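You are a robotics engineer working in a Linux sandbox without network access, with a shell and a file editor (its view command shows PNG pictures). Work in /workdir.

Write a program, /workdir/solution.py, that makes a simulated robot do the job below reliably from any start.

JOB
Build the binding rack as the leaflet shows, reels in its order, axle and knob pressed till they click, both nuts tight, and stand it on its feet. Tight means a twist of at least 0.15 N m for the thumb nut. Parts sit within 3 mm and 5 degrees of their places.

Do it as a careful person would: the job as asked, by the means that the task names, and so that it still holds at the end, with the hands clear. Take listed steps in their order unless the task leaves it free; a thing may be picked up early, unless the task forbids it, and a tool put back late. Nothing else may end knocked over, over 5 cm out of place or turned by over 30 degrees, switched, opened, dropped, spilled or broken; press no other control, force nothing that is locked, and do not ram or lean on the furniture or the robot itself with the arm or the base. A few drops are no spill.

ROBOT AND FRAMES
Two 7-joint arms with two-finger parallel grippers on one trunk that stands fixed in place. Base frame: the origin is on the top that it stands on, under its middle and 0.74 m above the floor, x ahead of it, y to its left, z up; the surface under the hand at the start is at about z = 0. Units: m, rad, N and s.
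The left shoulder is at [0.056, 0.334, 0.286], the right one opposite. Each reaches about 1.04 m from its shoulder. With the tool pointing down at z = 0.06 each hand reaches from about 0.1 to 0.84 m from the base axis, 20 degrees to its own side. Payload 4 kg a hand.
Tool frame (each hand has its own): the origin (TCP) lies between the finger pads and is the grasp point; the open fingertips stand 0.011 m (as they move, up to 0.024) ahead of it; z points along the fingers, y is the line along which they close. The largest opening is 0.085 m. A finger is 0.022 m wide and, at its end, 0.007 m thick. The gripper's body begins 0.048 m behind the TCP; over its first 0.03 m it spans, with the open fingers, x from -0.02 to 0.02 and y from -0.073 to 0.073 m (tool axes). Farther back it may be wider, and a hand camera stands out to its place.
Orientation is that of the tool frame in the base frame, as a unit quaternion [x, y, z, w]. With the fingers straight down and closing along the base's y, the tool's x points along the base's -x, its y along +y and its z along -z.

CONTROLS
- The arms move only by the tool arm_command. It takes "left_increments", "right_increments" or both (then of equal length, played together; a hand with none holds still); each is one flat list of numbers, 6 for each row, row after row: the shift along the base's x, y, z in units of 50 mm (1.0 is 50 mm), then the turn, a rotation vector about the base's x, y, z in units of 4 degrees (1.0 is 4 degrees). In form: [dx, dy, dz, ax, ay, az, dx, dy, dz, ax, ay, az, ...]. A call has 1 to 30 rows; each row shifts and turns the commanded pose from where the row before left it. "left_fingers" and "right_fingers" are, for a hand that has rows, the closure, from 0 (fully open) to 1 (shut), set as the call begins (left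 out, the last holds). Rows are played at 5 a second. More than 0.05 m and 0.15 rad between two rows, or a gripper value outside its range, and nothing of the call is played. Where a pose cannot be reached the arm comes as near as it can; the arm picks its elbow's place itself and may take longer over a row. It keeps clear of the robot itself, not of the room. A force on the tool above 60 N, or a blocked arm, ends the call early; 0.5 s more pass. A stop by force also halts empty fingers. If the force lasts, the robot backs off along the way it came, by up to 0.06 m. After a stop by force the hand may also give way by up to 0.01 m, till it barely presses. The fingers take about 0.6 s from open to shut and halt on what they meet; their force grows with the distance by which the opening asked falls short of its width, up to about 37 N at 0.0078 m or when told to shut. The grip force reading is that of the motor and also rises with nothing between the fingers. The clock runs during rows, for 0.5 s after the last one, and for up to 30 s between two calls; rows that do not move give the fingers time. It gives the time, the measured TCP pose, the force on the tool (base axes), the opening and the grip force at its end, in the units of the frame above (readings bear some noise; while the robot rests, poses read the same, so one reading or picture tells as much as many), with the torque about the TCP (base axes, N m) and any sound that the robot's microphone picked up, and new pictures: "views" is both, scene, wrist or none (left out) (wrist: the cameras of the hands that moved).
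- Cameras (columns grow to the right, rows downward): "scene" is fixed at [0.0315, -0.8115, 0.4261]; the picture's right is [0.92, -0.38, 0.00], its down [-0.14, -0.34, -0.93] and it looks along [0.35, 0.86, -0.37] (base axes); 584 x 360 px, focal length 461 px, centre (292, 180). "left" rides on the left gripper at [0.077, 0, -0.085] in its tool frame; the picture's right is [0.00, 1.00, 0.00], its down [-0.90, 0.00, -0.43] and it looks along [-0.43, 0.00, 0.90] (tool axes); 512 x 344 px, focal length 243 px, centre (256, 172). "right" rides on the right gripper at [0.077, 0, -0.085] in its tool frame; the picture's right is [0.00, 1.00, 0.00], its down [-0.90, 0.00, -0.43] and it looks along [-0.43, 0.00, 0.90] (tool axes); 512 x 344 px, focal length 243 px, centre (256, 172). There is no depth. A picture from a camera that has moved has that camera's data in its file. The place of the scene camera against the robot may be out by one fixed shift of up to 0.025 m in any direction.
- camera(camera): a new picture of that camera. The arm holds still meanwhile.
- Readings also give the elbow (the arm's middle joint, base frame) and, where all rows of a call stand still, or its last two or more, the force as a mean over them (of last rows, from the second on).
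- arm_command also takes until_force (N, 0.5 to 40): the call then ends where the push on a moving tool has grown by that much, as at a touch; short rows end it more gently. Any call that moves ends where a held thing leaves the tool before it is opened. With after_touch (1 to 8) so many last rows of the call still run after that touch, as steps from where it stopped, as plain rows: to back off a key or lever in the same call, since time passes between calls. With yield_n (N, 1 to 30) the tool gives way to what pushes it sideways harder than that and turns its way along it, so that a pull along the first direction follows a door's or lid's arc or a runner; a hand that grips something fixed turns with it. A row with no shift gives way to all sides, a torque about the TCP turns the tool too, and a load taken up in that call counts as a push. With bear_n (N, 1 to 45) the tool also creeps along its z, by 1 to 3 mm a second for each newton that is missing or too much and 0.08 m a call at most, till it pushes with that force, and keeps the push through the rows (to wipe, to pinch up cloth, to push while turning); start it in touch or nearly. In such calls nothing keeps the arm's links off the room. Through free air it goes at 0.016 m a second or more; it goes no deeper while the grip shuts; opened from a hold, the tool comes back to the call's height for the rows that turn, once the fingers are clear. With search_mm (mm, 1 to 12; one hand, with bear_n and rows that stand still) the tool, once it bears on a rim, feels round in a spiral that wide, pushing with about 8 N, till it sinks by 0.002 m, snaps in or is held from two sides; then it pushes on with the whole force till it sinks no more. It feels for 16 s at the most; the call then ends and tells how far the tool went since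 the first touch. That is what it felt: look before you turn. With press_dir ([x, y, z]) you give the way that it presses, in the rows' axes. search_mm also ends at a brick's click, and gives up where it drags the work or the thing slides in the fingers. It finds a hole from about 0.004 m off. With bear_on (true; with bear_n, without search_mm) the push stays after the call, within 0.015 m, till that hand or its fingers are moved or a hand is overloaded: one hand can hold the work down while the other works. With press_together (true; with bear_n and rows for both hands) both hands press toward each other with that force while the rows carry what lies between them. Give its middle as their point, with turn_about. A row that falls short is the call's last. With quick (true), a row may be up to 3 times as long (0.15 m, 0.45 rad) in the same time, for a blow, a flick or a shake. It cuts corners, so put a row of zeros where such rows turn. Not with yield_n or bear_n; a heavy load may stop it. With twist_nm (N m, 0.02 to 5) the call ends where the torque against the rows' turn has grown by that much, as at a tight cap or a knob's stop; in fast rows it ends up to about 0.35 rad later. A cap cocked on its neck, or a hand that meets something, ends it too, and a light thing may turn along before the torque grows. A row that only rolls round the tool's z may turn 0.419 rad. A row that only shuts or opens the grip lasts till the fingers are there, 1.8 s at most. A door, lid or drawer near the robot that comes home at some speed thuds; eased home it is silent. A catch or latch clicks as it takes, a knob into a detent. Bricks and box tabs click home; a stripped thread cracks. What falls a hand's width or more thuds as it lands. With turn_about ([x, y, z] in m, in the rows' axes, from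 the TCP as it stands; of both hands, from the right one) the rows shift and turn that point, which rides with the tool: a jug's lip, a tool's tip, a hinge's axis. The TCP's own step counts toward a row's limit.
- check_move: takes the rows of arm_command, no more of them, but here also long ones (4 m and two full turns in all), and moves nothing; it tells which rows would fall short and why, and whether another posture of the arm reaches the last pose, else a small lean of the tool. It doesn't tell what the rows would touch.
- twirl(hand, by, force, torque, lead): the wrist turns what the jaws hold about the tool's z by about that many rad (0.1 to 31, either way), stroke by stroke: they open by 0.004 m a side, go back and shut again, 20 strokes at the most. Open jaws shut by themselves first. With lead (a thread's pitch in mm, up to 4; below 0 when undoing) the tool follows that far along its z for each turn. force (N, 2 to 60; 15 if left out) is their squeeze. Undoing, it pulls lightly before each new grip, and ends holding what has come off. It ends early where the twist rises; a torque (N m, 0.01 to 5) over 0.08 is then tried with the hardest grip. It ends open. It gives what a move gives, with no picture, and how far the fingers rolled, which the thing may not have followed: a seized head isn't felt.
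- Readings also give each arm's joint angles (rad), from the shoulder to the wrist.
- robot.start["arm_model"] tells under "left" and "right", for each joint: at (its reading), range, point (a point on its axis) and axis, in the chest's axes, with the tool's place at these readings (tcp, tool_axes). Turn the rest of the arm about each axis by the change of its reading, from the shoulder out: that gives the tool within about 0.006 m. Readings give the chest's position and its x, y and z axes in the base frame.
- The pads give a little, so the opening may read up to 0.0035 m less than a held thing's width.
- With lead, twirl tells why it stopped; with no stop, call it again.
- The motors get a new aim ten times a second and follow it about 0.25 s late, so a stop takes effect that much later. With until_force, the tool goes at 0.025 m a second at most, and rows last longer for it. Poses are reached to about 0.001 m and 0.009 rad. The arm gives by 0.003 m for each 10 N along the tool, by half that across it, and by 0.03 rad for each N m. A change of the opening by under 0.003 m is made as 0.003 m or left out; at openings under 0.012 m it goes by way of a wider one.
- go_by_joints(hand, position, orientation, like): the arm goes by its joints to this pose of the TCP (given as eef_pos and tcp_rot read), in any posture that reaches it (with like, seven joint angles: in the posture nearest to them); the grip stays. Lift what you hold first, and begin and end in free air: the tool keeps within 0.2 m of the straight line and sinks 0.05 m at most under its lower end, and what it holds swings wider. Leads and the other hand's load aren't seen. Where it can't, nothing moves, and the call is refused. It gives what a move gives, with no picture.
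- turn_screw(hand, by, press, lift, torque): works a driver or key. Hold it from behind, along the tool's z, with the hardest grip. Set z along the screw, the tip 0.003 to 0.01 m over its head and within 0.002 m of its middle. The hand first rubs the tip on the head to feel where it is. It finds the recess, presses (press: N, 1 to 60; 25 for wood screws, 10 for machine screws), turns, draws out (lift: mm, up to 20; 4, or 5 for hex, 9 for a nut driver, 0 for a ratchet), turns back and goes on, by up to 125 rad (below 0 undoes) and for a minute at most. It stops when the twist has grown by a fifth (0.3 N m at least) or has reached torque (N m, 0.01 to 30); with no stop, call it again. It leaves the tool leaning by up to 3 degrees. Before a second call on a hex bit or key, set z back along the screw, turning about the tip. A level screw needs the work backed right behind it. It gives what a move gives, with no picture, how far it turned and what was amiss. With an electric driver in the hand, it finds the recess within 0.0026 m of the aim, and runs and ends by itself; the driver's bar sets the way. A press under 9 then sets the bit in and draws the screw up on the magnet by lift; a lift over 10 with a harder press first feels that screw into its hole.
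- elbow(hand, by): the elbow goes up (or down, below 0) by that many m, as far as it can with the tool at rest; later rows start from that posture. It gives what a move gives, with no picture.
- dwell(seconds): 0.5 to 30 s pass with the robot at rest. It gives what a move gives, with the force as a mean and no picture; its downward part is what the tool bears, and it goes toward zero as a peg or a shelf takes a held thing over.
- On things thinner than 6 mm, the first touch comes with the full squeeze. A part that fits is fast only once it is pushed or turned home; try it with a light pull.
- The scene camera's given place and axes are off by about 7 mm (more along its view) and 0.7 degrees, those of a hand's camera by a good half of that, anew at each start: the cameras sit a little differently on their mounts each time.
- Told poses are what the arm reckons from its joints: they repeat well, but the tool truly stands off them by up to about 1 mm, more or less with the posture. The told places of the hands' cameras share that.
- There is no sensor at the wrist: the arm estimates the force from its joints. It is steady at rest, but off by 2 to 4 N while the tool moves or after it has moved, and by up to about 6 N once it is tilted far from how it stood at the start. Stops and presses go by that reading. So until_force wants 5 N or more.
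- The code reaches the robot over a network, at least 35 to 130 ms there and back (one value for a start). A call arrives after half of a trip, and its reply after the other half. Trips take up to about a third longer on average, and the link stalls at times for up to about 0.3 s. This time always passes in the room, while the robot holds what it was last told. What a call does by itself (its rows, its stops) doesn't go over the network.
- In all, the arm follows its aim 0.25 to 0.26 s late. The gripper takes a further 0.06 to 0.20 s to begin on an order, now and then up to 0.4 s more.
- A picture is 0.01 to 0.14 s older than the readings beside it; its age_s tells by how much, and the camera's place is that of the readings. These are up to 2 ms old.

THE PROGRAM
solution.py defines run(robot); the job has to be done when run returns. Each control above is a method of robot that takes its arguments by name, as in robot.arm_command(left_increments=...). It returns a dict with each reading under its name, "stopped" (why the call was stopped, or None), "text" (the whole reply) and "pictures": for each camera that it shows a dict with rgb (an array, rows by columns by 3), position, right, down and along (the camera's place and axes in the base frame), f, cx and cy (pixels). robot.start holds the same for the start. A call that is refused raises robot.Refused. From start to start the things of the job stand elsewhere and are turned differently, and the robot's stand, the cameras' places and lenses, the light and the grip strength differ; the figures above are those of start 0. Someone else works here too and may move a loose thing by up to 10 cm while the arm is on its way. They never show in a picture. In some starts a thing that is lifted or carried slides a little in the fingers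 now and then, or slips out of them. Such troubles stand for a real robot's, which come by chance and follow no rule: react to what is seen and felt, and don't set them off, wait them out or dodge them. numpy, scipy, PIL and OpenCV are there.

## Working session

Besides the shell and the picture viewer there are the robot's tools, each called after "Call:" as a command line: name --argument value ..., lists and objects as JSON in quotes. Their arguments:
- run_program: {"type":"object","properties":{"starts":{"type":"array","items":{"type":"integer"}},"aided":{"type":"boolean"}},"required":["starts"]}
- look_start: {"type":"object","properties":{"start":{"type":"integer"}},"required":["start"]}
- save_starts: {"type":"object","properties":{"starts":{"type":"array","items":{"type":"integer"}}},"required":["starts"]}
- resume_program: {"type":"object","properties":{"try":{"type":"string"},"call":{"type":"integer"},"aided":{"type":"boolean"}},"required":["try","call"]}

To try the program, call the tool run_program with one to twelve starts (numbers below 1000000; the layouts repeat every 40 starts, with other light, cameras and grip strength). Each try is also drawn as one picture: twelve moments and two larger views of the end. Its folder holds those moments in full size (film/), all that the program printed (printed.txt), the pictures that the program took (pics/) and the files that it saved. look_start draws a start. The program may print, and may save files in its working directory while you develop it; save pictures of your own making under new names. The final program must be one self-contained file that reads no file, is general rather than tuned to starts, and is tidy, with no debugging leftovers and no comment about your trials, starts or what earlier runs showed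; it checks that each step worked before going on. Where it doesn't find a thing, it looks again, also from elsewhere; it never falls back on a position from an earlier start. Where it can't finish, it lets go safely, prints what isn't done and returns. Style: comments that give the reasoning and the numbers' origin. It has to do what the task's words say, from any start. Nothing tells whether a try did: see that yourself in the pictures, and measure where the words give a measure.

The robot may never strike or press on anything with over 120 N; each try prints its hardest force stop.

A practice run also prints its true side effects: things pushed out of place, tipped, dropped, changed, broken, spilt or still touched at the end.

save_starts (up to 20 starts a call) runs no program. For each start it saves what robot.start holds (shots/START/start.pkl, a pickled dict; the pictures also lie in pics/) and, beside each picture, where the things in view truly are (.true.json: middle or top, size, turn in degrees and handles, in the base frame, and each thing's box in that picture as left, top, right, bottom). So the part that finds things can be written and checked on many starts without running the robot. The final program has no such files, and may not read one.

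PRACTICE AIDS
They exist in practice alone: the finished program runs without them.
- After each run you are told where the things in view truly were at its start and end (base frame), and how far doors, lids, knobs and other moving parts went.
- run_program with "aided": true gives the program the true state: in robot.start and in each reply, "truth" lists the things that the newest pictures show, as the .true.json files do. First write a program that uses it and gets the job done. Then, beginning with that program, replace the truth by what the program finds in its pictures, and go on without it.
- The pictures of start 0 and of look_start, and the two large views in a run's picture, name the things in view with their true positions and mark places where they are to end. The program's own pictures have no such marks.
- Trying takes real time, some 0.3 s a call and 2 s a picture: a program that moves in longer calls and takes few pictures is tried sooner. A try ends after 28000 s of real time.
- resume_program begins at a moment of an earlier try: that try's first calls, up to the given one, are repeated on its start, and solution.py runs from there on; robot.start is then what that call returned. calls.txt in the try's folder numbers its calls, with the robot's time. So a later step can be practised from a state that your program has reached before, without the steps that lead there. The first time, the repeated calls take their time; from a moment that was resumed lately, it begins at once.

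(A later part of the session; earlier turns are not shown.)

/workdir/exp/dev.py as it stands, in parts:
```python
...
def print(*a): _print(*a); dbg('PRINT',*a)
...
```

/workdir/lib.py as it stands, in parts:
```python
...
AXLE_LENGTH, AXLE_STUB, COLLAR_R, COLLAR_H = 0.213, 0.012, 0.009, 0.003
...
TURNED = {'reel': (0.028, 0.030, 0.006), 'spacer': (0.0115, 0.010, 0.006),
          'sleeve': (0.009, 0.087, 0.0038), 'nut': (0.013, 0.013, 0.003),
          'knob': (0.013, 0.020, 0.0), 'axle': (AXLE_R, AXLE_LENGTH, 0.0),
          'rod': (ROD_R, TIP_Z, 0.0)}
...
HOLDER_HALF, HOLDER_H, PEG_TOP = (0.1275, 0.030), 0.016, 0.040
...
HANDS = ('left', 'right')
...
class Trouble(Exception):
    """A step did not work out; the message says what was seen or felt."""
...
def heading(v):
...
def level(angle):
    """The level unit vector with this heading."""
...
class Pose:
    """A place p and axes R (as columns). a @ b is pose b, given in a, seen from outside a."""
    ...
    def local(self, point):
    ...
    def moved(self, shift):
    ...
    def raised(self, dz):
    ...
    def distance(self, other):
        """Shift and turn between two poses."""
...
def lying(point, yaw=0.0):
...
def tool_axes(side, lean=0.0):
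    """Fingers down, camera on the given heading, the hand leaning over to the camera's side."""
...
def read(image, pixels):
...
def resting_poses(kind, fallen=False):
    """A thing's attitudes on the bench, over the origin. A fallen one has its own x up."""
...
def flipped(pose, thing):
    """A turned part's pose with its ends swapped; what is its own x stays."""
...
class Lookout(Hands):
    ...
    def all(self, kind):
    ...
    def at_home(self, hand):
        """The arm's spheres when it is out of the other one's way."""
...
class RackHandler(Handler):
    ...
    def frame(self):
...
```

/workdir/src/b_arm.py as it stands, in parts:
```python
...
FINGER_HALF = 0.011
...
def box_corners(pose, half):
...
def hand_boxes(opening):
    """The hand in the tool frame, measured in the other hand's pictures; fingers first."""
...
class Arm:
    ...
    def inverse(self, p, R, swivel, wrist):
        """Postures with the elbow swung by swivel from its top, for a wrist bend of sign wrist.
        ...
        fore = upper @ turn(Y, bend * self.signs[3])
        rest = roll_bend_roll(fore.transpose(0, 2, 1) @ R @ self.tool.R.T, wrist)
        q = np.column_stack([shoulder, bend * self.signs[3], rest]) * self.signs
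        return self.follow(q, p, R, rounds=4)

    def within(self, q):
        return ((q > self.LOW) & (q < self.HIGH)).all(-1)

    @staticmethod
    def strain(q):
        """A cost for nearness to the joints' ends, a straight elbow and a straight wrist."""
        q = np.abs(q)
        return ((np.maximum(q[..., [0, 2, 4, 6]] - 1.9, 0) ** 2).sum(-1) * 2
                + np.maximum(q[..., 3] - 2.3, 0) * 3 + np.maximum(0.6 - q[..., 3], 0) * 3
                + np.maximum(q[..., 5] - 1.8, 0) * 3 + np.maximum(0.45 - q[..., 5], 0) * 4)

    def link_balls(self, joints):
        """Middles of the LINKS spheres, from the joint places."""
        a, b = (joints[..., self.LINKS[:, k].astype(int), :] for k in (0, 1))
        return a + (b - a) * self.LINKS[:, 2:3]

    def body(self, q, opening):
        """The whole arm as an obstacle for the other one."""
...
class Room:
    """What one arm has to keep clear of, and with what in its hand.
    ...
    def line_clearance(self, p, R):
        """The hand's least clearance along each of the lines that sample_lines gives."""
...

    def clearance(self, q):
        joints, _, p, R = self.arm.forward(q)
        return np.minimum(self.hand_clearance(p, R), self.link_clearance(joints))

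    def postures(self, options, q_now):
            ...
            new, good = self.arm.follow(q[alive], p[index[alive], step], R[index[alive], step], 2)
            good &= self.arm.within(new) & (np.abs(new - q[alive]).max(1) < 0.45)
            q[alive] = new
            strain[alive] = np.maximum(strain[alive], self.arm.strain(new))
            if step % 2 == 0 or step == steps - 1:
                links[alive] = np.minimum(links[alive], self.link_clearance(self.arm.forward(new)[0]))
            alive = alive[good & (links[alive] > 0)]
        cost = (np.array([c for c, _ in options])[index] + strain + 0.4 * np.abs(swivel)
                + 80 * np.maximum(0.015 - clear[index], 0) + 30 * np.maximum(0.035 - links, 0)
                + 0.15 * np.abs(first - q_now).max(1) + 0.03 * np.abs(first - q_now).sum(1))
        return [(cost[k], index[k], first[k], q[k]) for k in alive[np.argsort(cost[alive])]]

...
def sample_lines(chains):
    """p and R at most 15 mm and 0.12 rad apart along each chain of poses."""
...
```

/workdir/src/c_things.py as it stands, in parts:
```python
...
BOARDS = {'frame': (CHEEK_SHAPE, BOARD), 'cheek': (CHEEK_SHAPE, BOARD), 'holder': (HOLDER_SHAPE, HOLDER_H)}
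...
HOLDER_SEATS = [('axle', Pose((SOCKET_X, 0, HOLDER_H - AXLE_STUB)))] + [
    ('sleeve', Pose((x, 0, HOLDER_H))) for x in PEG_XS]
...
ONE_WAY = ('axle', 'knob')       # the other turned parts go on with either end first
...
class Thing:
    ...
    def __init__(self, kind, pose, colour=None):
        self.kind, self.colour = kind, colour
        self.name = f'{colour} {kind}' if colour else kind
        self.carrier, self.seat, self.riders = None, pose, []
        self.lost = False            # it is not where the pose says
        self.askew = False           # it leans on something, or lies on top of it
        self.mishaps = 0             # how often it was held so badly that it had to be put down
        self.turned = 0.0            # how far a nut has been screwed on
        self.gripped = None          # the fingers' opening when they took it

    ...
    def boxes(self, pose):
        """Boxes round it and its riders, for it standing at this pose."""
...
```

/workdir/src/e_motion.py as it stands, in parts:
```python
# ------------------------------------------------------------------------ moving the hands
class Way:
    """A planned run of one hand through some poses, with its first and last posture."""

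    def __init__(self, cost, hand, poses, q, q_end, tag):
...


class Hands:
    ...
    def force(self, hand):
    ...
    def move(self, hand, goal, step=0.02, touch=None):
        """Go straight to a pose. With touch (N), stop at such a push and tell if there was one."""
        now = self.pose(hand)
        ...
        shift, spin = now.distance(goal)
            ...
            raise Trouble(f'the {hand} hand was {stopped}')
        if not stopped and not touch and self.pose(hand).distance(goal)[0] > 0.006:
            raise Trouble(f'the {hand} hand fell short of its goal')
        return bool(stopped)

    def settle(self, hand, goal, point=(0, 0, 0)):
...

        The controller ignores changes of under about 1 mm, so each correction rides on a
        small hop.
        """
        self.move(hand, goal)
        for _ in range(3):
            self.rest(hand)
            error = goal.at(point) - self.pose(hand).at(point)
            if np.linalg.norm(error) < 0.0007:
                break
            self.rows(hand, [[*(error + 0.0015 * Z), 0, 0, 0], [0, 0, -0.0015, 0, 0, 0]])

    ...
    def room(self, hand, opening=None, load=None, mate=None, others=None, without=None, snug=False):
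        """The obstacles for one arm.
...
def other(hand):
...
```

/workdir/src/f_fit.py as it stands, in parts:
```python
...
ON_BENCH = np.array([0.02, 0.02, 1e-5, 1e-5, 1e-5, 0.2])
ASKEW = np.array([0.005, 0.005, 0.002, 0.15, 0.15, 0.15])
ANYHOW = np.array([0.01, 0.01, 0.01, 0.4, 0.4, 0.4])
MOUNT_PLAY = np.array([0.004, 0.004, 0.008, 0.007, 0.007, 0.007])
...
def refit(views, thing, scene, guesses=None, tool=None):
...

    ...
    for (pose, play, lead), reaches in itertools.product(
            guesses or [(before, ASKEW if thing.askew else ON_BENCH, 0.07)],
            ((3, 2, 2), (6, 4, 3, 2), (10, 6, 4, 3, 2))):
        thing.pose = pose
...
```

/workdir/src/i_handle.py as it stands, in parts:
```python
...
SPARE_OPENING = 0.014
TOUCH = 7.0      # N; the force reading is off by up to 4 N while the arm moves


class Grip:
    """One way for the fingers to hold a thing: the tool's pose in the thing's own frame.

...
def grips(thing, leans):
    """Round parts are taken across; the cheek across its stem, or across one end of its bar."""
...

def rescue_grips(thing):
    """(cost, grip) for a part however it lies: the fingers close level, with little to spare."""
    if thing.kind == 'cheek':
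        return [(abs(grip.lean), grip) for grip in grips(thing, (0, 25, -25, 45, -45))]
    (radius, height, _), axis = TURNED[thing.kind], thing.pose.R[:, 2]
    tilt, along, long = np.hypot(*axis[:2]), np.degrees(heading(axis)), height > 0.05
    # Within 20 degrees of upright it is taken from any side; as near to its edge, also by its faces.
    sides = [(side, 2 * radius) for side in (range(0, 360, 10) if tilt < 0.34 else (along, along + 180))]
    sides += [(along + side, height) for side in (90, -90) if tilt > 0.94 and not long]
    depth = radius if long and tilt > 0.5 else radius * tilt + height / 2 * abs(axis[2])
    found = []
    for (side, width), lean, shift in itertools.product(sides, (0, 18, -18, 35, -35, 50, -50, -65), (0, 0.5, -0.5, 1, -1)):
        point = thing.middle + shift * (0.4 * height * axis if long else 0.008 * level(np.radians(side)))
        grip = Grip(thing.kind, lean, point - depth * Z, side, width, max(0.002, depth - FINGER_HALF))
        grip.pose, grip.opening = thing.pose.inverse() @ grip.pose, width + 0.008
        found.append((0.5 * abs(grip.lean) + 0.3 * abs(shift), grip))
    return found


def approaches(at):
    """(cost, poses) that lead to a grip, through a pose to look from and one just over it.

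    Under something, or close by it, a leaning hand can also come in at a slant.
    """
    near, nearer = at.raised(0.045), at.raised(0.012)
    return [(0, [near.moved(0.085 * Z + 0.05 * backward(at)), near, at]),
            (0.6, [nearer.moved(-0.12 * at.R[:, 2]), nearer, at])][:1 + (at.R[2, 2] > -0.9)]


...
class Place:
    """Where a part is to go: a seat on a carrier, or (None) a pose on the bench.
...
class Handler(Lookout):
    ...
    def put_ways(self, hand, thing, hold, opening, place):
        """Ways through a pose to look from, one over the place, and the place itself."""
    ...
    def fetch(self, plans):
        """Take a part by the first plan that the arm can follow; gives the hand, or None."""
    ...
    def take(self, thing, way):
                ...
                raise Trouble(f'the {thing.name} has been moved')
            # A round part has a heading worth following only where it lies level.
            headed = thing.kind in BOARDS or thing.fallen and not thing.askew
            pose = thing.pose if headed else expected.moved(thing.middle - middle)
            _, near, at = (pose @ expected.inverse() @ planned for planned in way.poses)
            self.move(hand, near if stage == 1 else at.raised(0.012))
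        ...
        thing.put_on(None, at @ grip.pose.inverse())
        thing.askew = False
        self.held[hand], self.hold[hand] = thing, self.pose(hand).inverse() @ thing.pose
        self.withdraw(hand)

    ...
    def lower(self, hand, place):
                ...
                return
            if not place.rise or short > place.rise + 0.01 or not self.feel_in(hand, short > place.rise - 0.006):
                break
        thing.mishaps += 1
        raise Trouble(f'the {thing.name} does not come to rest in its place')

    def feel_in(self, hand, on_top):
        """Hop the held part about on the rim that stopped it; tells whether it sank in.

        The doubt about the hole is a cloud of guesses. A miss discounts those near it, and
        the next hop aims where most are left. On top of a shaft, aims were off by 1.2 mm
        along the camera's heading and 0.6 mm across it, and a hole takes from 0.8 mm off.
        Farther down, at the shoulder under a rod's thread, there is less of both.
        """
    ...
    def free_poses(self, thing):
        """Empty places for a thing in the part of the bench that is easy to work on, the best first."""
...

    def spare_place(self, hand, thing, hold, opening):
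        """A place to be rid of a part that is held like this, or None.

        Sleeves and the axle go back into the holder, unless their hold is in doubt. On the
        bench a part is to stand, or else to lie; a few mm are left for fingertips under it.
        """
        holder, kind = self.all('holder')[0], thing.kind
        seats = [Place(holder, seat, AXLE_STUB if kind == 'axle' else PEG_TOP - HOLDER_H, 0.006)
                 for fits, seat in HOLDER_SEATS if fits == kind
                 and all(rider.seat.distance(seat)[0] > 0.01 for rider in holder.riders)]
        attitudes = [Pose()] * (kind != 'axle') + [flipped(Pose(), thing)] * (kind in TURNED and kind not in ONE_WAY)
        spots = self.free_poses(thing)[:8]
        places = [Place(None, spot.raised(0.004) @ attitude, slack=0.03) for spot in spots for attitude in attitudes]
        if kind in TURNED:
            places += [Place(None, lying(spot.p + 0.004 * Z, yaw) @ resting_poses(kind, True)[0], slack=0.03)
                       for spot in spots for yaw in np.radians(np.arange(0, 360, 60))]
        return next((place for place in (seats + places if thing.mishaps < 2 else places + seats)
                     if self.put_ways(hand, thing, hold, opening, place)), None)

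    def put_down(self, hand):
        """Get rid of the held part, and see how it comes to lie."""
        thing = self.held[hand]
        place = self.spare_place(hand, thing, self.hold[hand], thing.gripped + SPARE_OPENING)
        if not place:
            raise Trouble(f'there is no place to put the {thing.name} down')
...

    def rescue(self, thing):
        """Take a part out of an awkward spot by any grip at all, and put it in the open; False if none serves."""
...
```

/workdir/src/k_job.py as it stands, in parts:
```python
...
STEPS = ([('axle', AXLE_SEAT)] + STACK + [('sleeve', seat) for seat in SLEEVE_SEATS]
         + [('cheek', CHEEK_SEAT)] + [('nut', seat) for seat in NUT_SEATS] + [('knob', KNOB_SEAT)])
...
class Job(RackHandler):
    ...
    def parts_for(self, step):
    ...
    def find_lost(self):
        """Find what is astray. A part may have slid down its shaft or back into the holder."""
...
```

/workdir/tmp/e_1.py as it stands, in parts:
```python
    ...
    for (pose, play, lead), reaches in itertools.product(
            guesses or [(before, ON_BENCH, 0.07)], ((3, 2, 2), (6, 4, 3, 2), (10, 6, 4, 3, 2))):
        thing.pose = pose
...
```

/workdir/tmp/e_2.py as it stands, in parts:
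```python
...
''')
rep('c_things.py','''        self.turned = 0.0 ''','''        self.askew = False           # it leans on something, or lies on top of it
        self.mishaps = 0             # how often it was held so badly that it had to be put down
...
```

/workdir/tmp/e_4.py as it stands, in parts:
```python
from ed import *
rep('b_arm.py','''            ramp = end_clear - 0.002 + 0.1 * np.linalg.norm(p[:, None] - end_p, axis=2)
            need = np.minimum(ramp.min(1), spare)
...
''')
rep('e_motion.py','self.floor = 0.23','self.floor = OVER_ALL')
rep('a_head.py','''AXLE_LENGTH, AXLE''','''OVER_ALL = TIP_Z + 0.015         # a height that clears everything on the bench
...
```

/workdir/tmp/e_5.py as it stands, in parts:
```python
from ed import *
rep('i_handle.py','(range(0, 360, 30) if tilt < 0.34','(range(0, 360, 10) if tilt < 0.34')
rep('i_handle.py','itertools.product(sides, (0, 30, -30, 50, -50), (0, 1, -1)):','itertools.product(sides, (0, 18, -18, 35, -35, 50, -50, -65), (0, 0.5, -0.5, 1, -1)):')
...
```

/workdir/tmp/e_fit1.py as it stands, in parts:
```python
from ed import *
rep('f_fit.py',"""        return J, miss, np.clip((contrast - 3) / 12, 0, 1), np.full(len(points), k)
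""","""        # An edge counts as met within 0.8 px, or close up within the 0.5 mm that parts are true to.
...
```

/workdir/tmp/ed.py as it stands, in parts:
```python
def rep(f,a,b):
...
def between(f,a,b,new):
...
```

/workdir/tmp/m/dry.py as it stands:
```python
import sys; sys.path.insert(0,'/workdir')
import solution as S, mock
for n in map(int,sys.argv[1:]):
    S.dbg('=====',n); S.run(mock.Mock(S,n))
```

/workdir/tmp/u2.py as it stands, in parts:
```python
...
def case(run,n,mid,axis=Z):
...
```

```bash
cd /workdir && cat src/k_job.py; cat mock.py tmp/dry.py
```

```text
# ---------------------------------------------------------------------------------- the job
STACK = [('spacer', SPACER_SEATS[0])] + [
    step for k in range(4) for step in (('reel', REEL_SEATS[k]), ('spacer', SPACER_SEATS[k + 1]))]
STEPS = ([('axle', AXLE_SEAT)] + STACK + [('sleeve', seat) for seat in SLEEVE_SEATS]
         + [('cheek', CHEEK_SEAT)] + [('nut', seat) for seat in NUT_SEATS] + [('knob', KNOB_SEAT)])
THREAD = 0.019           # length of a rod's thread, at whose end a part can rest on the shank
# How far over its seat a part may stop and be let go. A nut sinks 6 mm before its thread
# catches. The cheek has to be past the rods' shoulders, 8 mm over its seat.
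SLACK = {'axle': 0.008, 'cheek': 0.004, 'nut': 0.0085, 'knob': 0.007}
# Where else over its seat a part can come to rest on its shaft.
PERCHES = {'nut': (0.003, 0.0065), 'knob': (0.002,), 'axle': (0.003,)}
TRIES = 10
EASY = 1.5               # a way that costs more comes close to things or to the joints' ends


class Job(RackHandler):
    def __init__(self, robot):
        super().__init__(robot)
        self.done = 0            # steps of STEPS that are finished
        self.fast = set()        # parts that have clicked home or are tight
        self.cleared = set()     # things that were moved out of the way for the task at hand

    def place_for(self, step):
        kind, seat = STEPS[step]
        return Place(self.frame, seat, AXLE_STUB if kind == 'axle' else TIP_Z - seat.p[2], SLACK.get(kind, 0.008))

    def parts_for(self, step):
        kind, seat = STEPS[step]
        colour = self.order[REEL_SEATS.index(seat)] if kind == 'reel' else None
        return [part for part in self.all(kind) if part.colour == colour and part not in self.frame.riders[:step]]

    def find_lost(self):
        """Find what is astray. A part may have slid down its shaft or back into the holder."""
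        for thing in sorted((t for t in self.things if t.lost), key=lambda t: t.carrier is not None):
            places = [(thing.carrier, thing.seat)] if thing.carrier or thing.pose.p[2] < 0.002 else []
            if thing is self.frame:
                pose = thing.pose
                degrees = np.degrees(np.arccos(np.clip(pose.R[2, 2], -1, 1)))
                places = [(None, tipped(pose, end - degrees)) for end in (0, 90)]
                places = [(None, p.raised(z - p.p[2])) for (_, p), z in zip(places, (0, -FOOT))]
            elif thing.kind in TURNED or thing.kind == 'cheek':
                seats = [(self.all('holder')[0], seat) for kind, seat in HOLDER_SEATS if kind == thing.kind]
                if self.done < len(STEPS) and thing in self.parts_for(self.done):
                    seat = STEPS[self.done][1]
                    seats += [(self.frame, seat.raised(dz)) for dz in (0, *PERCHES.get(thing.kind, ()))]
                    if thing.kind in ('sleeve', 'cheek'):
                        seats += [(self.frame, Pose(flat(seat.p) + (TIP_Z - THREAD) * Z))]
                places += [(carrier, seat) for carrier, seat in seats
                           if np.hypot(*(carrier.pose.at(seat.p) - thing.pose.p)[:2]) < 0.02]
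            self.find(thing, places)

    def relocate(self, thing, poses, wanted):
        """Move a thing to the first of these poses that it can get to and where wanted() holds."""
        for pose in poses:
            place = Place(None, pose)
            if thing is self.frame:
                ways = self.shifts(pose)
            else:
                ways = list(itertools.islice(self.plans([thing], place), 2))
            with supposing(thing, pose):
                if not (ways and wanted()):
                    continue
            if thing is self.frame:
                if self.move_rack(ways):
                    return True
            elif hand := self.fetch(ways):
                self.lower(hand, place)
                self.let_go(hand, place)
                return True
        return False

    def make_room(self, wanted, things):
        """Move one of these things, or of their neighbours, to where wanted() holds.

        Grips with room to spare come first. If no single move does it, a neighbour is
        cleared away to give the next try more room.
        """
        def helps(thing, pose):
            with supposing(thing, pose):
                return wanted()

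        def spots(thing):
            return self.free_poses(thing)[:60 if thing.kind in BOARDS else 6]

        neighbours = self.neighbours(things)
        culprits = things[:1] + [thing for thing in neighbours if helps(thing, Pose((-2, 0, 0)))]
        if (any(self.relocate(thing, spots(thing), wanted) for thing in culprits)
                or any(thing is not self.frame and any(helps(thing, pose) for pose in spots(thing)[:2])
                       and self.rescue(thing) for thing in culprits)
                or any(self.relocate(thing, spots(thing), wanted) for thing in things[1:])):
            return
        for thing in neighbours:
            away = [pose for pose in self.free_poses(thing)
                    if all(np.linalg.norm(pose.p - near.middle) > 0.25 for near in things)]
            if thing not in self.cleared and self.relocate(thing, away[:6], lambda: True):
                return self.cleared.add(thing)
        raise NoRoom(things)

    def workable(self):
        """Whether, with the frame where it is, a hand gets to each seat and to both nuts with ease."""
        before = [(thing, thing.carrier, thing.seat) for thing in self.things if thing.carrier is not self.frame]
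        try:
            for step in range(self.done, len(STEPS)):
                place, part = self.place_for(step), self.parts_for(step)[0]
                part.put_on(self.frame, place.seat)
                if part.kind == 'nut':
                    costs = (cost - 1 for cost, *_ in self.screw_plans(part))
                else:
                    costs = (way.cost for grip in grips(part, USUAL_LEANS.get(part.kind, (38, 0))) for hand in HANDS
                             for way in self.put_ways(hand, part, grip.pose.inverse(), grip.opening, place))
                if not any(cost < EASY for cost in costs):
                    return False
            return True
        finally:
            for thing, carrier, seat in before:
                thing.put_on(carrier, seat)

    def neighbours(self, things):
        """The loose things near these, the nearest first."""
        loose = {t: min(np.linalg.norm(flat(t.middle - thing.middle)) for thing in things) for t in self.things
                 if t.carrier is None and t.kind not in ('leaflet', 'holder', 'axle') and t not in things}
        return sorted((t for t in loose if loose[t] < 0.3), key=loose.get)

    def install(self):
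        """Put the next part on."""
        place, parts = self.place_for(self.done), self.parts_for(self.done)
        if any(part.carrier is self.frame and part.seat.distance(place.seat)[0] < place.slack for part in parts):
            return
        hand = next((hand for hand in HANDS if self.held[hand] in parts), None)
        for _ in range(5):
            hand = hand or self.fetch(self.plans(parts, place))
            if hand:
                part = self.held[hand]
                part.turned = 0.0
                self.lower(hand, place)
                if part.kind in ('axle', 'knob') and self.press(hand):
                    self.fast.add(part)
                return self.let_go(hand, place)
            self.make_room(lambda: any(self.plans(parts, place)),
                           [part for part in parts if part.carrier is None][:1] + [self.frame])
        raise Trouble(f'the {parts[0].name} cannot be taken as its seat requires')

    def press_home(self, part):
        """Press on a part's top with shut fingertips till it clicks."""
        top = part.pose.at((0, 0, part.height)) + (finger_reach(0) + 0.025) * Z
        ways = []
        for hand in HANDS:
            poses = [Pose(top, tool_axes(side)) for side in np.radians(np.arange(0, 360, 30))]
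            ways += self.ways(hand, [(0, [pose.raised(0.03), pose.raised(-0.025)], None) for pose in poses],
                              opening=0.0, mate=self.frame, others=self.at_home(other(hand)))
        for way in sorted(ways, key=lambda way: way.cost)[:6]:
            hand = way.hand
            self.go_home(other(hand))
            if self.reach([way]):
                self.measure(self.look(hand), self.frame)
                self.set_opening(hand, 0)
                self.way_out[hand] = 0, way.poses[0].p[2], way.poses[0]
                self.settle(hand, Pose(flat(part.pose.p) + top[2] * Z, way.poses[0].R))
                self.heard.clear()
                touched = self.move(hand, self.pose(hand).raised(-0.032), step=0.004, touch=TOUCH)
                if not (touched and (self.clicked() or self.press(hand))):
                    part.lost = True
                    raise Trouble(f'the {part.name} did not click')
                self.withdraw(hand)
                return
        raise Trouble(f'no free way leads to the top of the {part.name}')

    def tighten(self, nut):
        for _ in range(3):
            if self.screw(nut, self.screw_plans(nut)):
                return
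            self.make_room(lambda: self.screw_plans(nut), [self.frame])
        raise Trouble('the hands find no room to tighten a nut')

    def step(self):
        """Put the next part on, and make it fast if it is one of those."""
        self.install()
        part = self.frame.riders[self.done]
        if part not in self.fast and part.kind in ('axle', 'knob', 'nut'):
            (self.tighten if part.kind == 'nut' else self.press_home)(part)
            self.fast.add(part)
        self.done += 1

    def stand_up(self):
        """Tip the rack onto its feet, first turning it to where an arm can do that with ease."""
        for limit in EASY * np.array([1, 1.5, 2, 3]):
            if self.frame.fallen or self.move_rack(self.tippings(limit)):
                return
            with contextlib.suppress(NoRoom):
                self.make_room(lambda: self.tippings(limit), [self.frame])
        raise Trouble('the hands find no room to stand the rack up')

    def sort_out(self):
        """Make a fresh start: hands out of close quarters and empty, all things found and in the open."""
        for hand in sorted(HANDS, key=lambda hand: -self.pose(hand).p[2]):
            self.withdraw(hand)
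        # Where only the frame has strayed, the next part can stay in the hand.
        kept = self.parts_for(self.done) if self.frame.lost and self.done < len(STEPS) else []
        self.find_lost()
        for hand in HANDS:
            if self.held[hand] and self.held[hand] not in kept:
                self.put_down(hand)
        for thing in self.things:
            if thing.askew and not any(self.held.values()):
                self.rescue(thing)

    def persist(self, task):
        """Do a task; after each mishap sort things out and go at it again."""
        self.cleared.clear()
        tries = 0
        while tries < TRIES:
            try:
                self.sort_out()
                return task()
            except (Trouble, self.robot.Refused) as mishap:
                print('Mishap:', mishap)
                tries += 1
                if isinstance(mishap, NoRoom):
                    # Only if things lie otherwise than thought can planning again help.
                    tries += 3
                    for thing in mishap.things:
                        thing.lost = True
        raise Trouble('that did not get better with more tries')

    def prepare(self):
        """While the frame is bare and easy to carry, move it if it lies badly for the work to come."""
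        for _ in range(4):
            if self.workable():
                return
            with contextlib.suppress(NoRoom):
                self.make_room(self.workable, [self.frame])

    def build(self):
        self.persist(self.prepare)
        while self.done < len(STEPS):
            self.persist(self.step)
        self.persist(self.stand_up)

    def park(self):
        """Put down what the hands still hold and take them out of the way, as far as that works."""
        for action, hand in itertools.product((self.withdraw, self.put_down, self.go_home), HANDS):
            if self.homes and (self.held[hand] or action != self.put_down):
                with contextlib.suppress(Trouble, self.robot.Refused):
                    action(hand)


def run(robot):
    job = Job(robot)
    try:
        job.survey()
        job.build()
    except (Trouble, robot.Refused) as mishap:
        left = [kind for kind, _ in STEPS[job.done:]]
        print(f'Stopped: {mishap}. Not done:', ', '.join(left + ['standing the rack up']))
    else:
        print('The rack is built and stands on its feet.')
    job.park()
"""Kinematic stand-in for the robot, for dry runs of the planner."""
import sys, numpy as np, pickle, os
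sys.path.insert(0,'/workdir')
from tools import load
from scipy.spatial.transform import Rotation
class Mock:
    class Refused(Exception): pass
    def __init__(s,S,n):
        s.S=S; s.start=load(n); s.arms={h:S.Arm(s.start,h) for h in S.HANDS}; s.o=dict(s.start); s.o['text']=''
        s.q={h:np.array(s.start[h+'_joint angles']) for h in S.HANDS}
    def rd(s):
        s.o=dict(s.o)
        for h in s.q:
            _,_,p,R=s.arms[h].forward(s.q[h]); s.o[h+'_eef_pos']=list(p.round(4)); s.o[h+'_tcp_rot']=Rotation.from_matrix(R).as_quat(); s.o[h+'_joint angles']=s.q[h]
        return s.o
    def go_by_joints(s,hand,position,orientation,like):
        s.o['t']+=0.8+np.abs(s.q[hand]-like).max()/0.35; s.q[hand]=np.array(like); return s.rd()
    def arm_command(s,**k):
        for h in s.q:
            if h+'_fingers' in k: s.o[h+'_gripper_width']=0.085*(1-k[h+'_fingers'])
            _,_,p,R=s.arms[h].forward(s.q[h])
            for r in np.reshape(k.get(h+'_increments',[]),(-1,6)):
                p=p+r[:3]*0.05; R=Rotation.from_rotvec(r[3:]*np.radians(4)).as_matrix()@R; s.o['t']+=0.2
                s.q[h]=s.arms[h].follow(s.q[h][None],p[None],R[None])[0][0]
        return s.rd()
    def camera(s,camera): return {'pictures':s.start['pictures']}
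from off import *
import sys
class Dry(Job):
    log=[]
    def look(s,h): return None
    def measure(s,v,t): return True
    def measure_hold(s,v,h): pass
    def call(s,c,**k):
        s.reading=getattr(s.robot,c)(**k)
        for h,t in s.held.items():
            if t is not None: t.pose=s.pose(h)@s.hold[h]
        return None
    def close_on(s,h,t,g): s.set_opening(h,g.width); t.gripped=g.width
    def move(s,h,goal,step=0.02,touch=None):
        if touch and s.held[h] is not None and s.held[h].kind=='frame': goal=goal.raised(0.004)
        super().move(h,goal,step); 
        q=s.joints(h)
        if not s.arms[h].within(q*0.98): s.log.append('LIMIT %s'%q.round(2))
        return False
    def lower(s,h,pl):
        s.bring(h,pl); s.move(h,s.tool_for(h,pl.pose).raised(pl.rise+0.018)); s.move(h,s.tool_for(h,pl.pose))
    def find(s,t,pl=()): t.pose=t.pose.raised(-0.004); t.lost=t.askew=False; s.log.append('found%s'%('-fallen'*int(t.fallen)))
    def rescue(s,t): s.log.append('RESCUE('); r=super().rescue(t); s.log.append('%s)'%r); return r
    def press(s,h): return True
    def press_home(s,p): pass
    def turn_tight(s,h,n,at,stroke,hold): s.log.append('turn %s %.1f'%(h[0],stroke))
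    def take(s,t,w): s.log.append('%s:%s%.0f/%.1f'%(t.kind[:2],w.hand[0],np.degrees(w.tag.lean),w.cost)); super().take(t,w)
    def reach_round(s,w): s.log.append('RACK:%s%.0f/%.1f[%d]@%.2f,%.2f,%.0f'%(w.hand[0],np.degrees(w.tag.lean),w.cost,len(w.poses),*s.frame.pose.p[:2],np.degrees(s.frame.pose.yaw))); super().reach_round(w)
    def make_room(s,w,th):
        c=time.process_time(); s.log.append('ROOM(%s'%th[0].name)
        try: super().make_room(w,th)
        finally: s.log.append('%.0fs)'%(time.process_time()-c))
    def persist(s,task):
        s.cleared.clear(); s.sort_out(); task()
if __name__=='__main__':
  for s in map(int,sys.argv[1:]):
    J=world(s,Dry); J.log=[]; c=time.process_time()
    try: J.build(); r='OK'
    except Trouble as e: r='FAIL %s'%e
    print(s,r,'cpu %.0f t %.0f'%(time.process_time()-c,J.reading['t']),' '.join(J.log),flush=True)
```

```bash
cd /workdir && cat tmp/sr.py; echo ------; cat tmp/sv.py; echo ------; cat tmp/u2.py; echo -----; cat tools.py; echo -----; cat dsum.py; ls -la runs/*/views.pkl | awk '{print $5,$9}' | tail -30; df -h /workdir | tail -1
```

```text
"""Replay every search of some runs offline."""
from off import *
import sys
NAME={v:k for k,v in KIND.items()}
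def searches(d):
    V,_=views_of(d,True); groups=[]; prev=None
    for v in V:
        if 'searches' in v.rec['stack']:
            lost=tuple(i for i,t in enumerate(v.rec['things']) if t[4])
            if prev is None or len(groups[-1])==3 and 'look_round' in v.rec['stack']: groups.append([])
            groups[-1].append(v); prev=v
        else: prev=None
    return groups
def setup(g):
    r=g[-1].rec
    T=[Thing(k,Pose(p,R),n.split()[0] if k=='reel' else None) for k,n,p,R,l in r['things']]
    for t,x in zip(T,r['things']): t.lost=x[4]
    for t,c in zip(T,r.get('carriers',[])):
        if c is not None and not t.lost: t.put_on(T[c],T[c].pose.inverse()@t.pose)
    lost=[t for t in T if t.lost]
    if not lost: return None
    t=lost[0]; known=[x for x in T if not x.lost and x.carrier is not t]
    corner=r.get('corner'); corner=np.array([0.75,0.6]) if corner is None else corner
    low,high=corner-(BENCH_DEPTH,BENCH_WIDTH),corner-0.005
    pt=t.middle[:2].clip(low+0.05,high-0.05)
    dist=np.linalg.norm(g[0].camera.p-np.append(pt,0.02)); reach=0.17 if dist<0.45 else 0.4
    return t,known,(pt-reach).clip(min=low),(pt+reach).clip(max=high)
def truth_of(g,t,known):
    c=[x for v in g for x in (v.rec['truth'] or []) if x['name']==NAME.get(t.kind)]
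    same=[k for k in known if k.kind==t.kind]
    c=[x for x in c if all(np.linalg.norm(k.middle-x['centre'])>0.006 for k in same)]
    return c[0] if c else None
FIX=np.vstack([MAST]+[Arm(load(0),h).column for h in HANDS])
if __name__=='__main__':
  for d in sys.argv[1:]:
    for g in searches(d):
        s=setup(g)
        if not s or s[0].kind=='frame': continue
        t,known,low,high=s; tr=truth_of(g,t,known); c=time.process_time()
        S=Search(g,low,high,t,known,FIX); r=S.result()
        def show(p): 
            if p is None: return 'None'
            with supposing(t,p): return '%s tilt %.0f'%(((t.middle-tr['centre'])*1000).round(0) if tr else t.middle,np.degrees(np.arccos(np.clip(p.R[2,2],-1,1))))
        out='%s v%d %s true %s tilt %s -> %s %s'%(d.split('/')[-1],g[0].rec['n'],t.name,tr and tr['centre'],tr and tr['tilt'],show(r and r[0]),'ASKEW' if r and r[1] else '')
        out+=' cpu %.1f'%(time.process_time()-c)
        if os.environ.get('ANY') and S.masks:
            c=time.process_time(); a=S.best(S.anywhere(),ANYHOW); b=S.best(S.on_bench(),ON_BENCH); out+=' | bench %.2f any %.2f %s cpu %.1f'%(b[0],a[0],show(a[1]),time.process_time()-c)
        print(out,flush=True)
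------
from sr import *
# sv.py RUN n [x y z]: crops of one search's views about a point, with the found outline and the colour mask
def crops(d,n,pt=None,k=4,R=40):
    g=next(g for g in searches('runs/'+d) if g[0].rec['n']==n); t,known,low,high=setup(g); tr=truth_of(g,t,known)
    S=Search(g,low,high,t,known,FIX); r=S.result()
    if r: t.pose=r[0]
    pt=np.array(pt if pt else tr['centre'] if tr else t.middle); ims=[]; ms=[]
    for i,v in enumerate(g[:3]):
        u=v.project(pt).round().astype(int); im=draw(v,[t] if r else [],k,scene=known+[t])
        def cut(im): return np.pad(im,((R*k,R*k),(R*k,R*k),(0,0)))[max(0,u[1]*k):(u[1]+2*R)*k,max(0,u[0]*k):(u[0]+2*R)*k]
        ims.append(cut(im))
        ms.append(cut(cv2.resize(np.dstack([S.masks[i]*255]*3).astype(np.uint8),None,fx=k,fy=k)) if S.masks else ims[-1]*0)
    return [i if i.size else np.zeros((8,8,3),np.uint8) for i in ims+[None]*0]+[np.zeros((8,8,3),np.uint8)]*(3-len(ims))+[i if i.size else np.zeros((8,8,3),np.uint8) for i in ms]+[np.zeros((8,8,3),np.uint8)]*(3-len(ims))
if __name__=='__main__':
    ims=[]
    for a in sys.argv[1:]:
        d,n,*pt=a.split(','); ims+=crops(d,int(n),[float(x) for x in pt])
    save('a',tile(ims,6))
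------
from off import *
import sys
def analyse(J,t):
    choice=rescue_grips(t); out=[]
    for hand in HANDS:
        n=ok=0; best=-1; W=[]
        for opening in {g.opening for _,g in choice}:
            options=[(c+m,p,g) for c,g in choice for m,p in approaches(t.pose@g.pose) if g.opening==opening]
            kw=dict(opening=opening,mate=t,snug=True,others=J.at_home(other(hand)))
            cl=J.room(hand,**kw).line_clearance(*sample_lines([o[1] for o in options]))
            n+=len(cl); ok+=(cl>0).sum(); best=max(best,cl.max()); W+=J.ways(hand,options,**kw)
        W.sort(key=lambda w:w.cost)
        out.append('%s: clear %d/%d best %.1fmm ways %d leads %s'%(hand,ok,n,best*1000,len(W),''.join('%d'%J.leads_to(w) for w in W[:6])))
    return ' | '.join(out)
def case(run,n,mid,axis=Z):
    cks=sorted(int(f.split('_')[-1][:-4]) for f in glob.glob('/workdir/runs/028_start%d/ck_*.pkl'%run)); n=max(c for c in cks if c<=n)
    J,e=job_at('028_start%d'%run,n); t=e['part']; axis=unit(axis); t.pose=Pose(np.array(mid)-axis*t.height/2,swing(Z,axis+1e-9*X)); t.lost=False; t.askew=True
    return J,t
if __name__=='__main__':
  import re
  for run,n in ((2,1010),(3,359),(3,692),(4,142),(5,156),(6,113),(9,453),(10,317),(2,664),(7,706),(12,166)):
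    L=open('/workdir/runs/028_start%d/dev.txt'%run).read().split('\n'); i=next(i for i,l in enumerate(L) if l.startswith('  %d t'%n)); l=next(l for l in L[i:] if 'find ->' in l)
    mid=[float(x) for x in re.search(r'\[(.*?)\]',l)[1].split()]
    J,t=case(run,n,mid)
    print(run,t.name,'in frame',J.frame.pose.local(mid),'riders',len(J.frame.riders),'in holder',J.all('holder')[0].pose.local(mid)); print('    ',analyse(J,t),flush=True)
-----
import pickle, json, numpy as np, cv2, glob, os
def load(s): return pickle.load(open(f'/workdir/shots/{s}/start.pkl','rb'))
def truth(s): return json.load(open(f'/workdir/shots/{s}/pics/000_scene.true.json'))['things']
def save(name, rgb, k=1):
    if k!=1: rgb=cv2.resize(rgb,None,fx=k,fy=k,interpolation=cv2.INTER_CUBIC)
    cv2.imwrite('/workdir/tmp/'+name+'.png', rgb[...,::-1] if rgb.ndim==3 else rgb)
def tile(ims, cols, labels=None):
    h=max(i.shape[0] for i in ims); w=max(i.shape[1] for i in ims)
    rows=(len(ims)+cols-1)//cols
    out=np.zeros((rows*h,cols*w,3),np.uint8)
    for n,i in enumerate(ims):
        if i.ndim==2: i=np.dstack([i]*3)
        i=i.copy()
        if labels: cv2.putText(i,str(labels[n]),(4,18),0,0.6,(255,255,0),2)
        out[n//cols*h:n//cols*h+i.shape[0], n%cols*w:n%cols*w+i.shape[1]]=i
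    return out
def ray(p,u,v): return p['along']+p['right']*(u-p['cx'])/p['f']+p['down']*(v-p['cy'])/p['f']
def onz(p,u,v,z): r=ray(p,u,v); return p['position']+r*(z-p['position'][2])/r[2]
def proj(p,X):
    d=np.asarray(X)-p['position']; z=d@p['along']
    return np.stack([p['cx']+p['f']*(d@p['right'])/z,p['cy']+p['f']*(d@p['down'])/z],-1)
def plane(p,o,a,b,w,h,res,grid=0.01):
    U,V=np.meshgrid(np.arange(-w/2,w/2,res),np.arange(h/2,-h/2,-res))
    X=np.asarray(o)+U[...,None]*np.asarray(a)+V[...,None]*np.asarray(b)
    uv=proj(p,X).astype(np.float32)
    im=cv2.remap(p['rgb'],uv[...,0],uv[...,1],cv2.INTER_CUBIC)
    if grid:
        ov=im.copy()
        for k in range(-30,31):
            c=(0,255,0) if k==0 else (0,255,255)
            x=int(round((k*grid+w/2)/res)); y=int(round((k*grid+h/2)/res))
            cv2.line(ov,(x,0),(x,im.shape[0]),c,1); cv2.line(ov,(0,y),(im.shape[1],y),c,1)
        im=cv2.addWeighted(im,0.75,ov,0.25,0)
    return im
def dumps(path):
    out=[]
    with open(path,'rb') as f:
        while True:
            try: out.append(pickle.load(f))
            except EOFError: return out
-----
import sys,glob,re
for d in sorted(glob.glob('/workdir/runs/%s_*'%sys.argv[1]),key=lambda d:int(d.split('start')[1])):
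    print('=====',d.split('/')[-1]); n='0'; out=''
    for l in open(d+'/dev.txt').read().splitlines():
        m=re.match(r'  (\d+) t',l)
        if m: n=m[1]
        if l.startswith('#### cycle'): print(out) if out else 0; out='c%s@%s '%(l[11:],n)
        elif l.startswith('#### drop'): out+='over '+l.split('over ')[1].split(' [')[0]+' '
        elif l.startswith('####'): out+=' '+l[5:60]
        elif l.startswith('    find ->'):
            m=re.search(r'\[(.*?)\] tilt (\d+) (ASKEW)? *(\w+)? *(est-true \[(.*?)\] tilt (\S+))?',l)
            e=max(abs(float(x)) for x in m[6].split()) if m[6] else -1
            out+=' F%s(%s%s z%.0f%s e%.0f/%s)'%(n,m[2],'A' if m[3] else '',float(m[1].split()[2])*1000,' '+m[4] if m[4] not in(None,'None') else '',e,m[7])
        elif l.startswith('== rescue'): out+=' R'
        elif l.startswith('    rescue ->'): out+='+' if 'True' in l else '-'
        elif l.startswith('== make_room'): out+=' M'
        elif l.startswith('PRINT Mishap'): out+=' {%s %s}'%(n,l[14:60])
        elif l.startswith('real'): out+=' | '+l
    print(out)
7008417 runs/013_start0/views.pkl
2156436 runs/014_start0/views.pkl
15054925 runs/015_start0/views.pkl
17251266 runs/016_start0/views.pkl
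36617668 runs/017_start1/views.pkl
8586103 runs/017_start14/views.pkl
21523727 runs/017_start3/views.pkl
10742375 runs/017_start4/views.pkl
5391028 runs/018_start2/views.pkl
11860156 runs/019_start2/views.pkl
539139 runs/020_start2/views.pkl
15095724 runs/021_start2/views.pkl
0 runs/022_start2/views.pkl
10763564 runs/023_start2/views.pkl
4852038 runs/024_start2/views.pkl
39851951 runs/025_start14/views.pkl
27453454 runs/025_start4/views.pkl
38773782 runs/025_start6/views.pkl
40391012 runs/025_start9/views.pkl
23140885 runs/026_start1/views.pkl
19367397 runs/026_start11/views.pkl
20984629 runs/026_start12/views.pkl
19367397 runs/026_start14/views.pkl
22601841 runs/026_start3/views.pkl
20984634 runs/026_start5/views.pkl
20984629 runs/026_start7/views.pkl
29063620 runs/026_start8/views.pkl
19367397 runs/026_start9/views.pkl
0 runs/027_start8/views.pkl
12898469 runs/028_start8/views.pkl
/dev/vda        252G  2.2G   79G   3% /
```

```bash
cd /workdir && grep -h "PRINT" runs/025_*/dev.txt | sort | uniq -c | sort -rn | head -20; for d in runs/025_*; do echo $d $(tail -1 $d/dev.txt); done
```

```text
     10 PRINT The rack is built and stands on its feet.
      8 PRINT Mishap: the spacer cannot be taken as its seat requires
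      8 PRINT Mishap: the right arm found no way back
      6 PRINT Mishap: the frame is no longer where it was
      4 PRINT Mishap: the nut sticks before it is down
      3 PRINT Mishap: the fingers did not close on the spacer
      2 PRINT Mishap: the spacer slipped out of the left hand
      2 PRINT Mishap: the sleeve does not go onto its place
      1 PRINT Stopped: that did not get better with more tries. Not done: spacer, sleeve, sleeve, sleeve, sleeve, cheek, nut, nut, knob, standing the rack up
      1 PRINT Stopped: that did not get better with more tries. Not done: spacer, reel, spacer, sleeve, sleeve, sleeve, sleeve, cheek, nut, nut, knob, standing the rack up
      1 PRINT Mishap: the teal reel is no longer where it was
      1 PRINT Mishap: the spacer is no longer where it was
      1 PRINT Mishap: the spacer does not go onto its place
      1 PRINT Mishap: the red reel slipped out of the left hand
      1 PRINT Mishap: the purple reel slipped out of the left hand
      1 PRINT Mishap: the purple reel is no longer where it was
      1 PRINT Mishap: the cheek slipped out of the left hand
runs/025_start1 real 5325 s, cpu 47 s
runs/025_start10 real 4916 s, cpu 2437 s
runs/025_start11 real 6458 s, cpu 43 s
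runs/025_start12 real 9276 s, cpu 76 s
runs/025_start14 real 3994 s, cpu 44 s
runs/025_start3 real 6273 s, cpu 38 s
runs/025_start4 real 777 s, cpu 36 s
runs/025_start5 real 4747 s, cpu 48 s
runs/025_start6 real 5915 s, cpu 35 s
runs/025_start7 real 7925 s, cpu 68 s
runs/025_start8 real 6036 s, cpu 37 s
runs/025_start9 real 5152 s, cpu 43 s
```

```bash
cd /workdir && rm -rf src_old3 && cp -r src src_old3 && cd tmp && cat > e30.py <<'EOF'
from ed import *
# --- motion
rep('e_motion.py','''        if not stopped and not touch and self.pose(hand).distance(goal)[0] > 0.006:
            raise Trouble(f'the {hand} hand fell short of its goal')
''','''        if not stopped and not touch and self.pose(hand).distance(goal)[0] > 0.004:
            # An arm that set out while pressing on something ends off by as much as it was sprung.
            if self.move(hand, goal, 0.005, TOUCH) or self.pose(hand).distance(goal)[0] > 0.006:
                raise Trouble(f'the {hand} hand fell short of its goal')
''')
rep('e_motion.py','''        small hop.
        """
        self.move(hand, goal)
''','''        small hop. Against something in the way, corrections would only add up to a hard push.
        """
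        free = self.force(hand)
        self.move(hand, goal)
''')
rep('e_motion.py','''            if np.linalg.norm(error) < 0.0007:
''','''            if np.linalg.norm(error) < 0.0007 or np.linalg.norm(self.force(hand) - free) > TOUCH:
''')
rep('e_motion.py','''class Way:
''','''TOUCH = 7.0      # N; the force reading is off by up to 4 N while the arm moves


class Way:
''')
rep('i_handle.py','''TOUCH = 7.0      # N; the force reading is off by up to 4 N while the arm moves
''','')
rep('f_fit.py','''ASKEW = np.array([0.005, 0.005, 0.002, 0.15, 0.15, 0.15])
''','')
rep('f_fit.py','''(before, ASKEW if thing.askew else ON_BENCH, 0.07)],
            ((3''','''(before, ON_BENCH, 0.07)], ((3''')
rep('i_handle.py','''            # A round part has a heading worth following only where it lies level.
            headed = thing.kind in BOARDS or thing.fallen and not thing.askew
            pose = thing.pose if headed else expected.moved(thing.middle - middle)
''','''            # A round part has a heading worth following only once it has fallen over.
            pose = thing.pose if thing.kind in BOARDS or thing.fallen else expected.moved(thing.middle - middle)
''')
rep('i_handle.py','''            if not place.rise or short > place.rise + 0.01 or not self.feel_in(hand, short > place.rise - 0.006):
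                break
        thing.mishaps += 1
''','''            if not place.rise or short > place.rise + 0.01:
                # Nothing should be there, and the force reading can deceive: back off and try again.
                self.move(hand, self.pose(hand).raised(0.004))
            elif not self.feel_in(hand, short > place.rise - 0.006):
                break
''')
rep('i_handle.py','''On top of a shaft, aims were off by 1.2 mm
        along the camera's heading and 0.6 mm across it, and a hole takes from 0.8 mm off.
''','''On top of a shaft the doubt is 1 to 2 mm, most
        along the camera's heading, and the bore's play takes the shaft from 0.8 mm off.
''')
rep('c_things.py','''        self.mishaps = 0             # how often it was held so badly that it had to be put down
''','''        self.mishaps = 0             # how much has gone wrong since it was last taken
        self.rescues = 0             # how often it was reached for in an awkward spot
''')
rep('i_handle.py','''        thing.askew = False
        self.held[hand]''','''        thing.askew, thing.mishaps = False, 0
        self.held[hand]''')
between('k_job.py','''        # Where only the frame has strayed''','''        for thing in self.things:
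            if thing.askew''','''        self.find_lost()
        # The part that is due gets a second try before it is put down and taken anew.
        due = self.parts_for(self.done) if len(self.frame.riders) == self.done < len(STEPS) else []
        for hand, thing in self.held.items():
            if thing and (thing not in due or thing.mishaps > 1):
                self.put_down(hand)
''')
rep('k_job.py','''                tries += 1
                if isinstance''','''                tries += 1
                for thing in filter(None, self.held.values()):
                    thing.mishaps += not self.frame.lost
                if isinstance''')
# --- rescue
between('i_handle.py','def rescue_grips','def approaches','''def rescue_grips(thing):
    """(cost, grip) for a part however it lies: the fingers close level, with little to spare."""
    if thing.kind == 'cheek':
        return [(abs(grip.lean), grip) for grip in grips(thing, (0, 25, -25, 45, -45))]
    (radius, height, _), axis = TURNED[thing.kind], thing.pose.R[:, 2]
    tilt, along, long = np.hypot(*axis[:2]), np.degrees(heading(axis)), height > 0.05
    # The pads close within 20 degrees of square to its axis or, on its faces, of along it.
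    sides = [(along + side, 2 * radius) for side in range(0, 360, 10)
             if tilt * abs(np.sin(np.radians(side))) < (0.1 if long else 0.34)]
    sides += [(along + side, height) for side in (90, -90) if tilt > 0.94 and not long]
    depth = radius if long and tilt > 0.5 else radius * tilt + height / 2 * abs(axis[2])
    # The fingertips go past its middle or, if it is about upright, at least 5 mm past its top.
    lows = [max(0.002, depth - FINGER_HALF)] + [depth + height / 2 - 0.005 - 0.015 * long] * (tilt < 0.34)
    found = []
    for (side, width), lean, shift, low in itertools.product(
            sides, (0, 18, -18, 35, -35, 50, -50, -65), (0, 0.5, -0.5, 1, -1), lows):
        point = thing.middle + shift * (0.4 * height * axis if long else 0.008 * level(np.radians(side)))
        grip = Grip(thing.kind, lean, point - depth * Z, side, width, low)
        grip.pose, grip.opening = thing.pose.inverse() @ grip.pose, width + 0.008
        # It can be stood upright afterwards only if the fingers point partly along its axis.
        skew, lengthwise = np.abs(grip.pose.R[2, 1:])
        found.append((0.5 * abs(grip.lean) + 0.3 * abs(shift) + 0.8 * (low > lows[0])
                      + 3 * min(skew, 1 - skew) + 3 * max(0, 0.5 - lengthwise), grip))
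    return found


''')
between('i_handle.py','    def spare_place','    def put_down','''    def spare_place(self, hand, thing, hold, opening):
        """A place to be rid of a part that is held like this, or None.

        It is to stand on the bench, or else to lie there, or to go back into the holder.
        Failing all that, it goes down just as it sits in the fingers.
        """
        holder, kind, spots = self.all('holder')[0], thing.kind, self.free_poses(thing)[:8]
        standing = [Pose()] * (kind != 'axle') + [flipped(Pose(), thing)] * (kind in TURNED and kind not in ONE_WAY)
        tool = Pose(R=tool_axes(0))
        lowest = min(box_corners(tool @ pose, half)[:, 2].min() for pose, half in hand_boxes(opening) + thing.boxes(hold))

        def on_bench(attitudes, yaws):
            # A few mm are left for fingertips that reach past it.
            return [Place(None, spot @ lying(0.004 * Z, np.radians(yaw)) @ attitude, slack=0.03)
                    for spot, attitude, yaw in itertools.product(spots, attitudes, yaws)]

        places = on_bench(standing, [0]) + on_bench(resting_poses(kind, True)[:kind in TURNED], range(0, 360, 60))
        places += [Place(holder, seat, AXLE_STUB if kind == 'axle' else PEG_TOP - HOLDER_H, 0.006)
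                   for fits, seat in HOLDER_SEATS if fits == kind
                   and all(rider.seat.distance(seat)[0] > 0.01 for rider in holder.riders)]
        places += on_bench([tool.raised(-lowest) @ hold], range(0, 360, 120))
        return next((place for place in places if self.put_ways(hand, thing, hold, opening, place)), None)

''')
between('i_handle.py','    def rescue(self',None,'''    def rescue_ways(self, thing):
        """Yield ways to any grip at all on a part, about the best first.

        There are thousands of grips, so they are ranked by the hand's room alone and planned in batches.
        """
        rooms = {hand: dict(mate=thing, snug=True, others=self.at_home(other(hand))) for hand in HANDS}
        choice, ranked, dice = rescue_grips(thing), [], np.random.default_rng(thing.rescues)
        for opening in {grip.opening for _, grip in choice}:
            some = [(cost, grip, thing.pose @ grip.pose) for cost, grip in choice if grip.opening == opening]
            gaps = self.room('left', opening, **rooms['left']).line_clearance(*sample_lines([[at] for *_, at in some]))
            # After a try that failed, chance makes for another grip.
            ranked += [(cost + dice.uniform(0, 0.2 * min(thing.rescues, 4)), gap, grip, at)
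                       for (cost, grip, at), gap in zip(some, gaps) if gap > 0]
        ranked.sort(key=lambda entry: entry[0] + Room.tightness(entry[1]))
        for first in range(0, len(ranked), 100):
            batch, ways = ranked[first:first + 100], []
            for hand, opening in itertools.product(HANDS, {grip.opening for _, _, grip, _ in batch}):
                ways += self.ways(hand, [(cost + more, poses, grip) for cost, _, grip, at in batch
                                         if grip.opening == opening for more, poses in approaches(at)],
                                  opening=opening, **rooms[hand])
            yield from filter(self.leads_to, sorted(ways, key=lambda way: way.cost)[:4])

    def rescue(self, thing):
        """Take a part out of an awkward spot, and put it in the open; False if no grip serves."""
        thing.rescues += 1
        hand = self.fetch((thing, way) for way in self.rescue_ways(thing))
        if hand:
            self.put_down(hand)
        return bool(hand)


''')
rep('i_handle.py','0.2 * min(thing.rescues, 4)','0.3 * min(thing.rescues - 1, 3)')
rep('b_arm.py','''                + 80 * np.maximum(0.015 - clear[index], 0) + 30''','''                + self.tightness(clear[index]) + 30''')
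rep('b_arm.py','''    def clearance(self, q):
''','''    @staticmethod
    def tightness(clearance):
        """A cost for a hand that has under 15 mm to spare."""
        return 80 * np.maximum(0.015 - clearance, 0)

    def clearance(self, q):
''')
EOF
python e30.py && cd .. && ./build.sh && cat > tmp/u3.py <<'EOF'
from u2 import *
import re
for run,n in ((2,1010),(3,359),(3,692),(4,142),(5,156),(6,113),(9,453),(10,317),(2,664),(7,706),(12,166)):
    L=open('/workdir/runs/028_start%d/dev.txt'%run).read().split('\n'); i=next(i for i,l in enumerate(L) if l.startswith('  %d t'%n)); l=next(l for l in L[i:] if 'find ->' in l)
    mid=[float(x) for x in re.search(r'\[(.*?)\]',l)[1].split()]
    J,t=case(run,n,mid); t.rescues=1; c=time.process_time()
    w=next(J.rescue_ways(t),None); pl=w and J.spare_place(w.hand,t,w.tag.pose.inverse(),w.tag.width+SPARE_OPENING)
    print(run,t.name,J.frame.pose.local(mid),w and (w.hand,round(w.cost,2),np.degrees(w.tag.lean).round(),w.tag.pose.p),pl and pl.seat.R[:,2].round(2),'cpu %.1f'%(time.process_time()-c),flush=True)
EOF
cd tmp && ../py tmp/u3.py
```

```text
Traceback (most recent call last):
  File "/workdir/tmp/u3.py", line 7, in <module>
    w=next(J.rescue_ways(t),None); pl=w and J.spare_place(w.hand,t,w.tag.pose.inverse(),w.tag.width+SPARE_OPENING)
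  File "/workdir/lib.py", line 2064, in rescue_ways
    choice, ranked, dice = rescue_grips(thing), [], np.random.default_rng(thing.rescues)
                           ~~~~~~~~~~~~^^^^^^^
  File "/workdir/lib.py", line 1773, in rescue_grips
    lows = [max(0.002, depth - FINGER_HALF)] + [depth + height / 2 - 0.005 - 0.015 * long] * (tilt < 0.34)
                                               ~~~~~~~~~~~~~~~~~~~~~~~~~~~~~~~~~~~~~~~~~~~~^~~~~~~~~~~~~~~
TypeError: can't multiply sequence by non-int of type 'numpy.bool'
```

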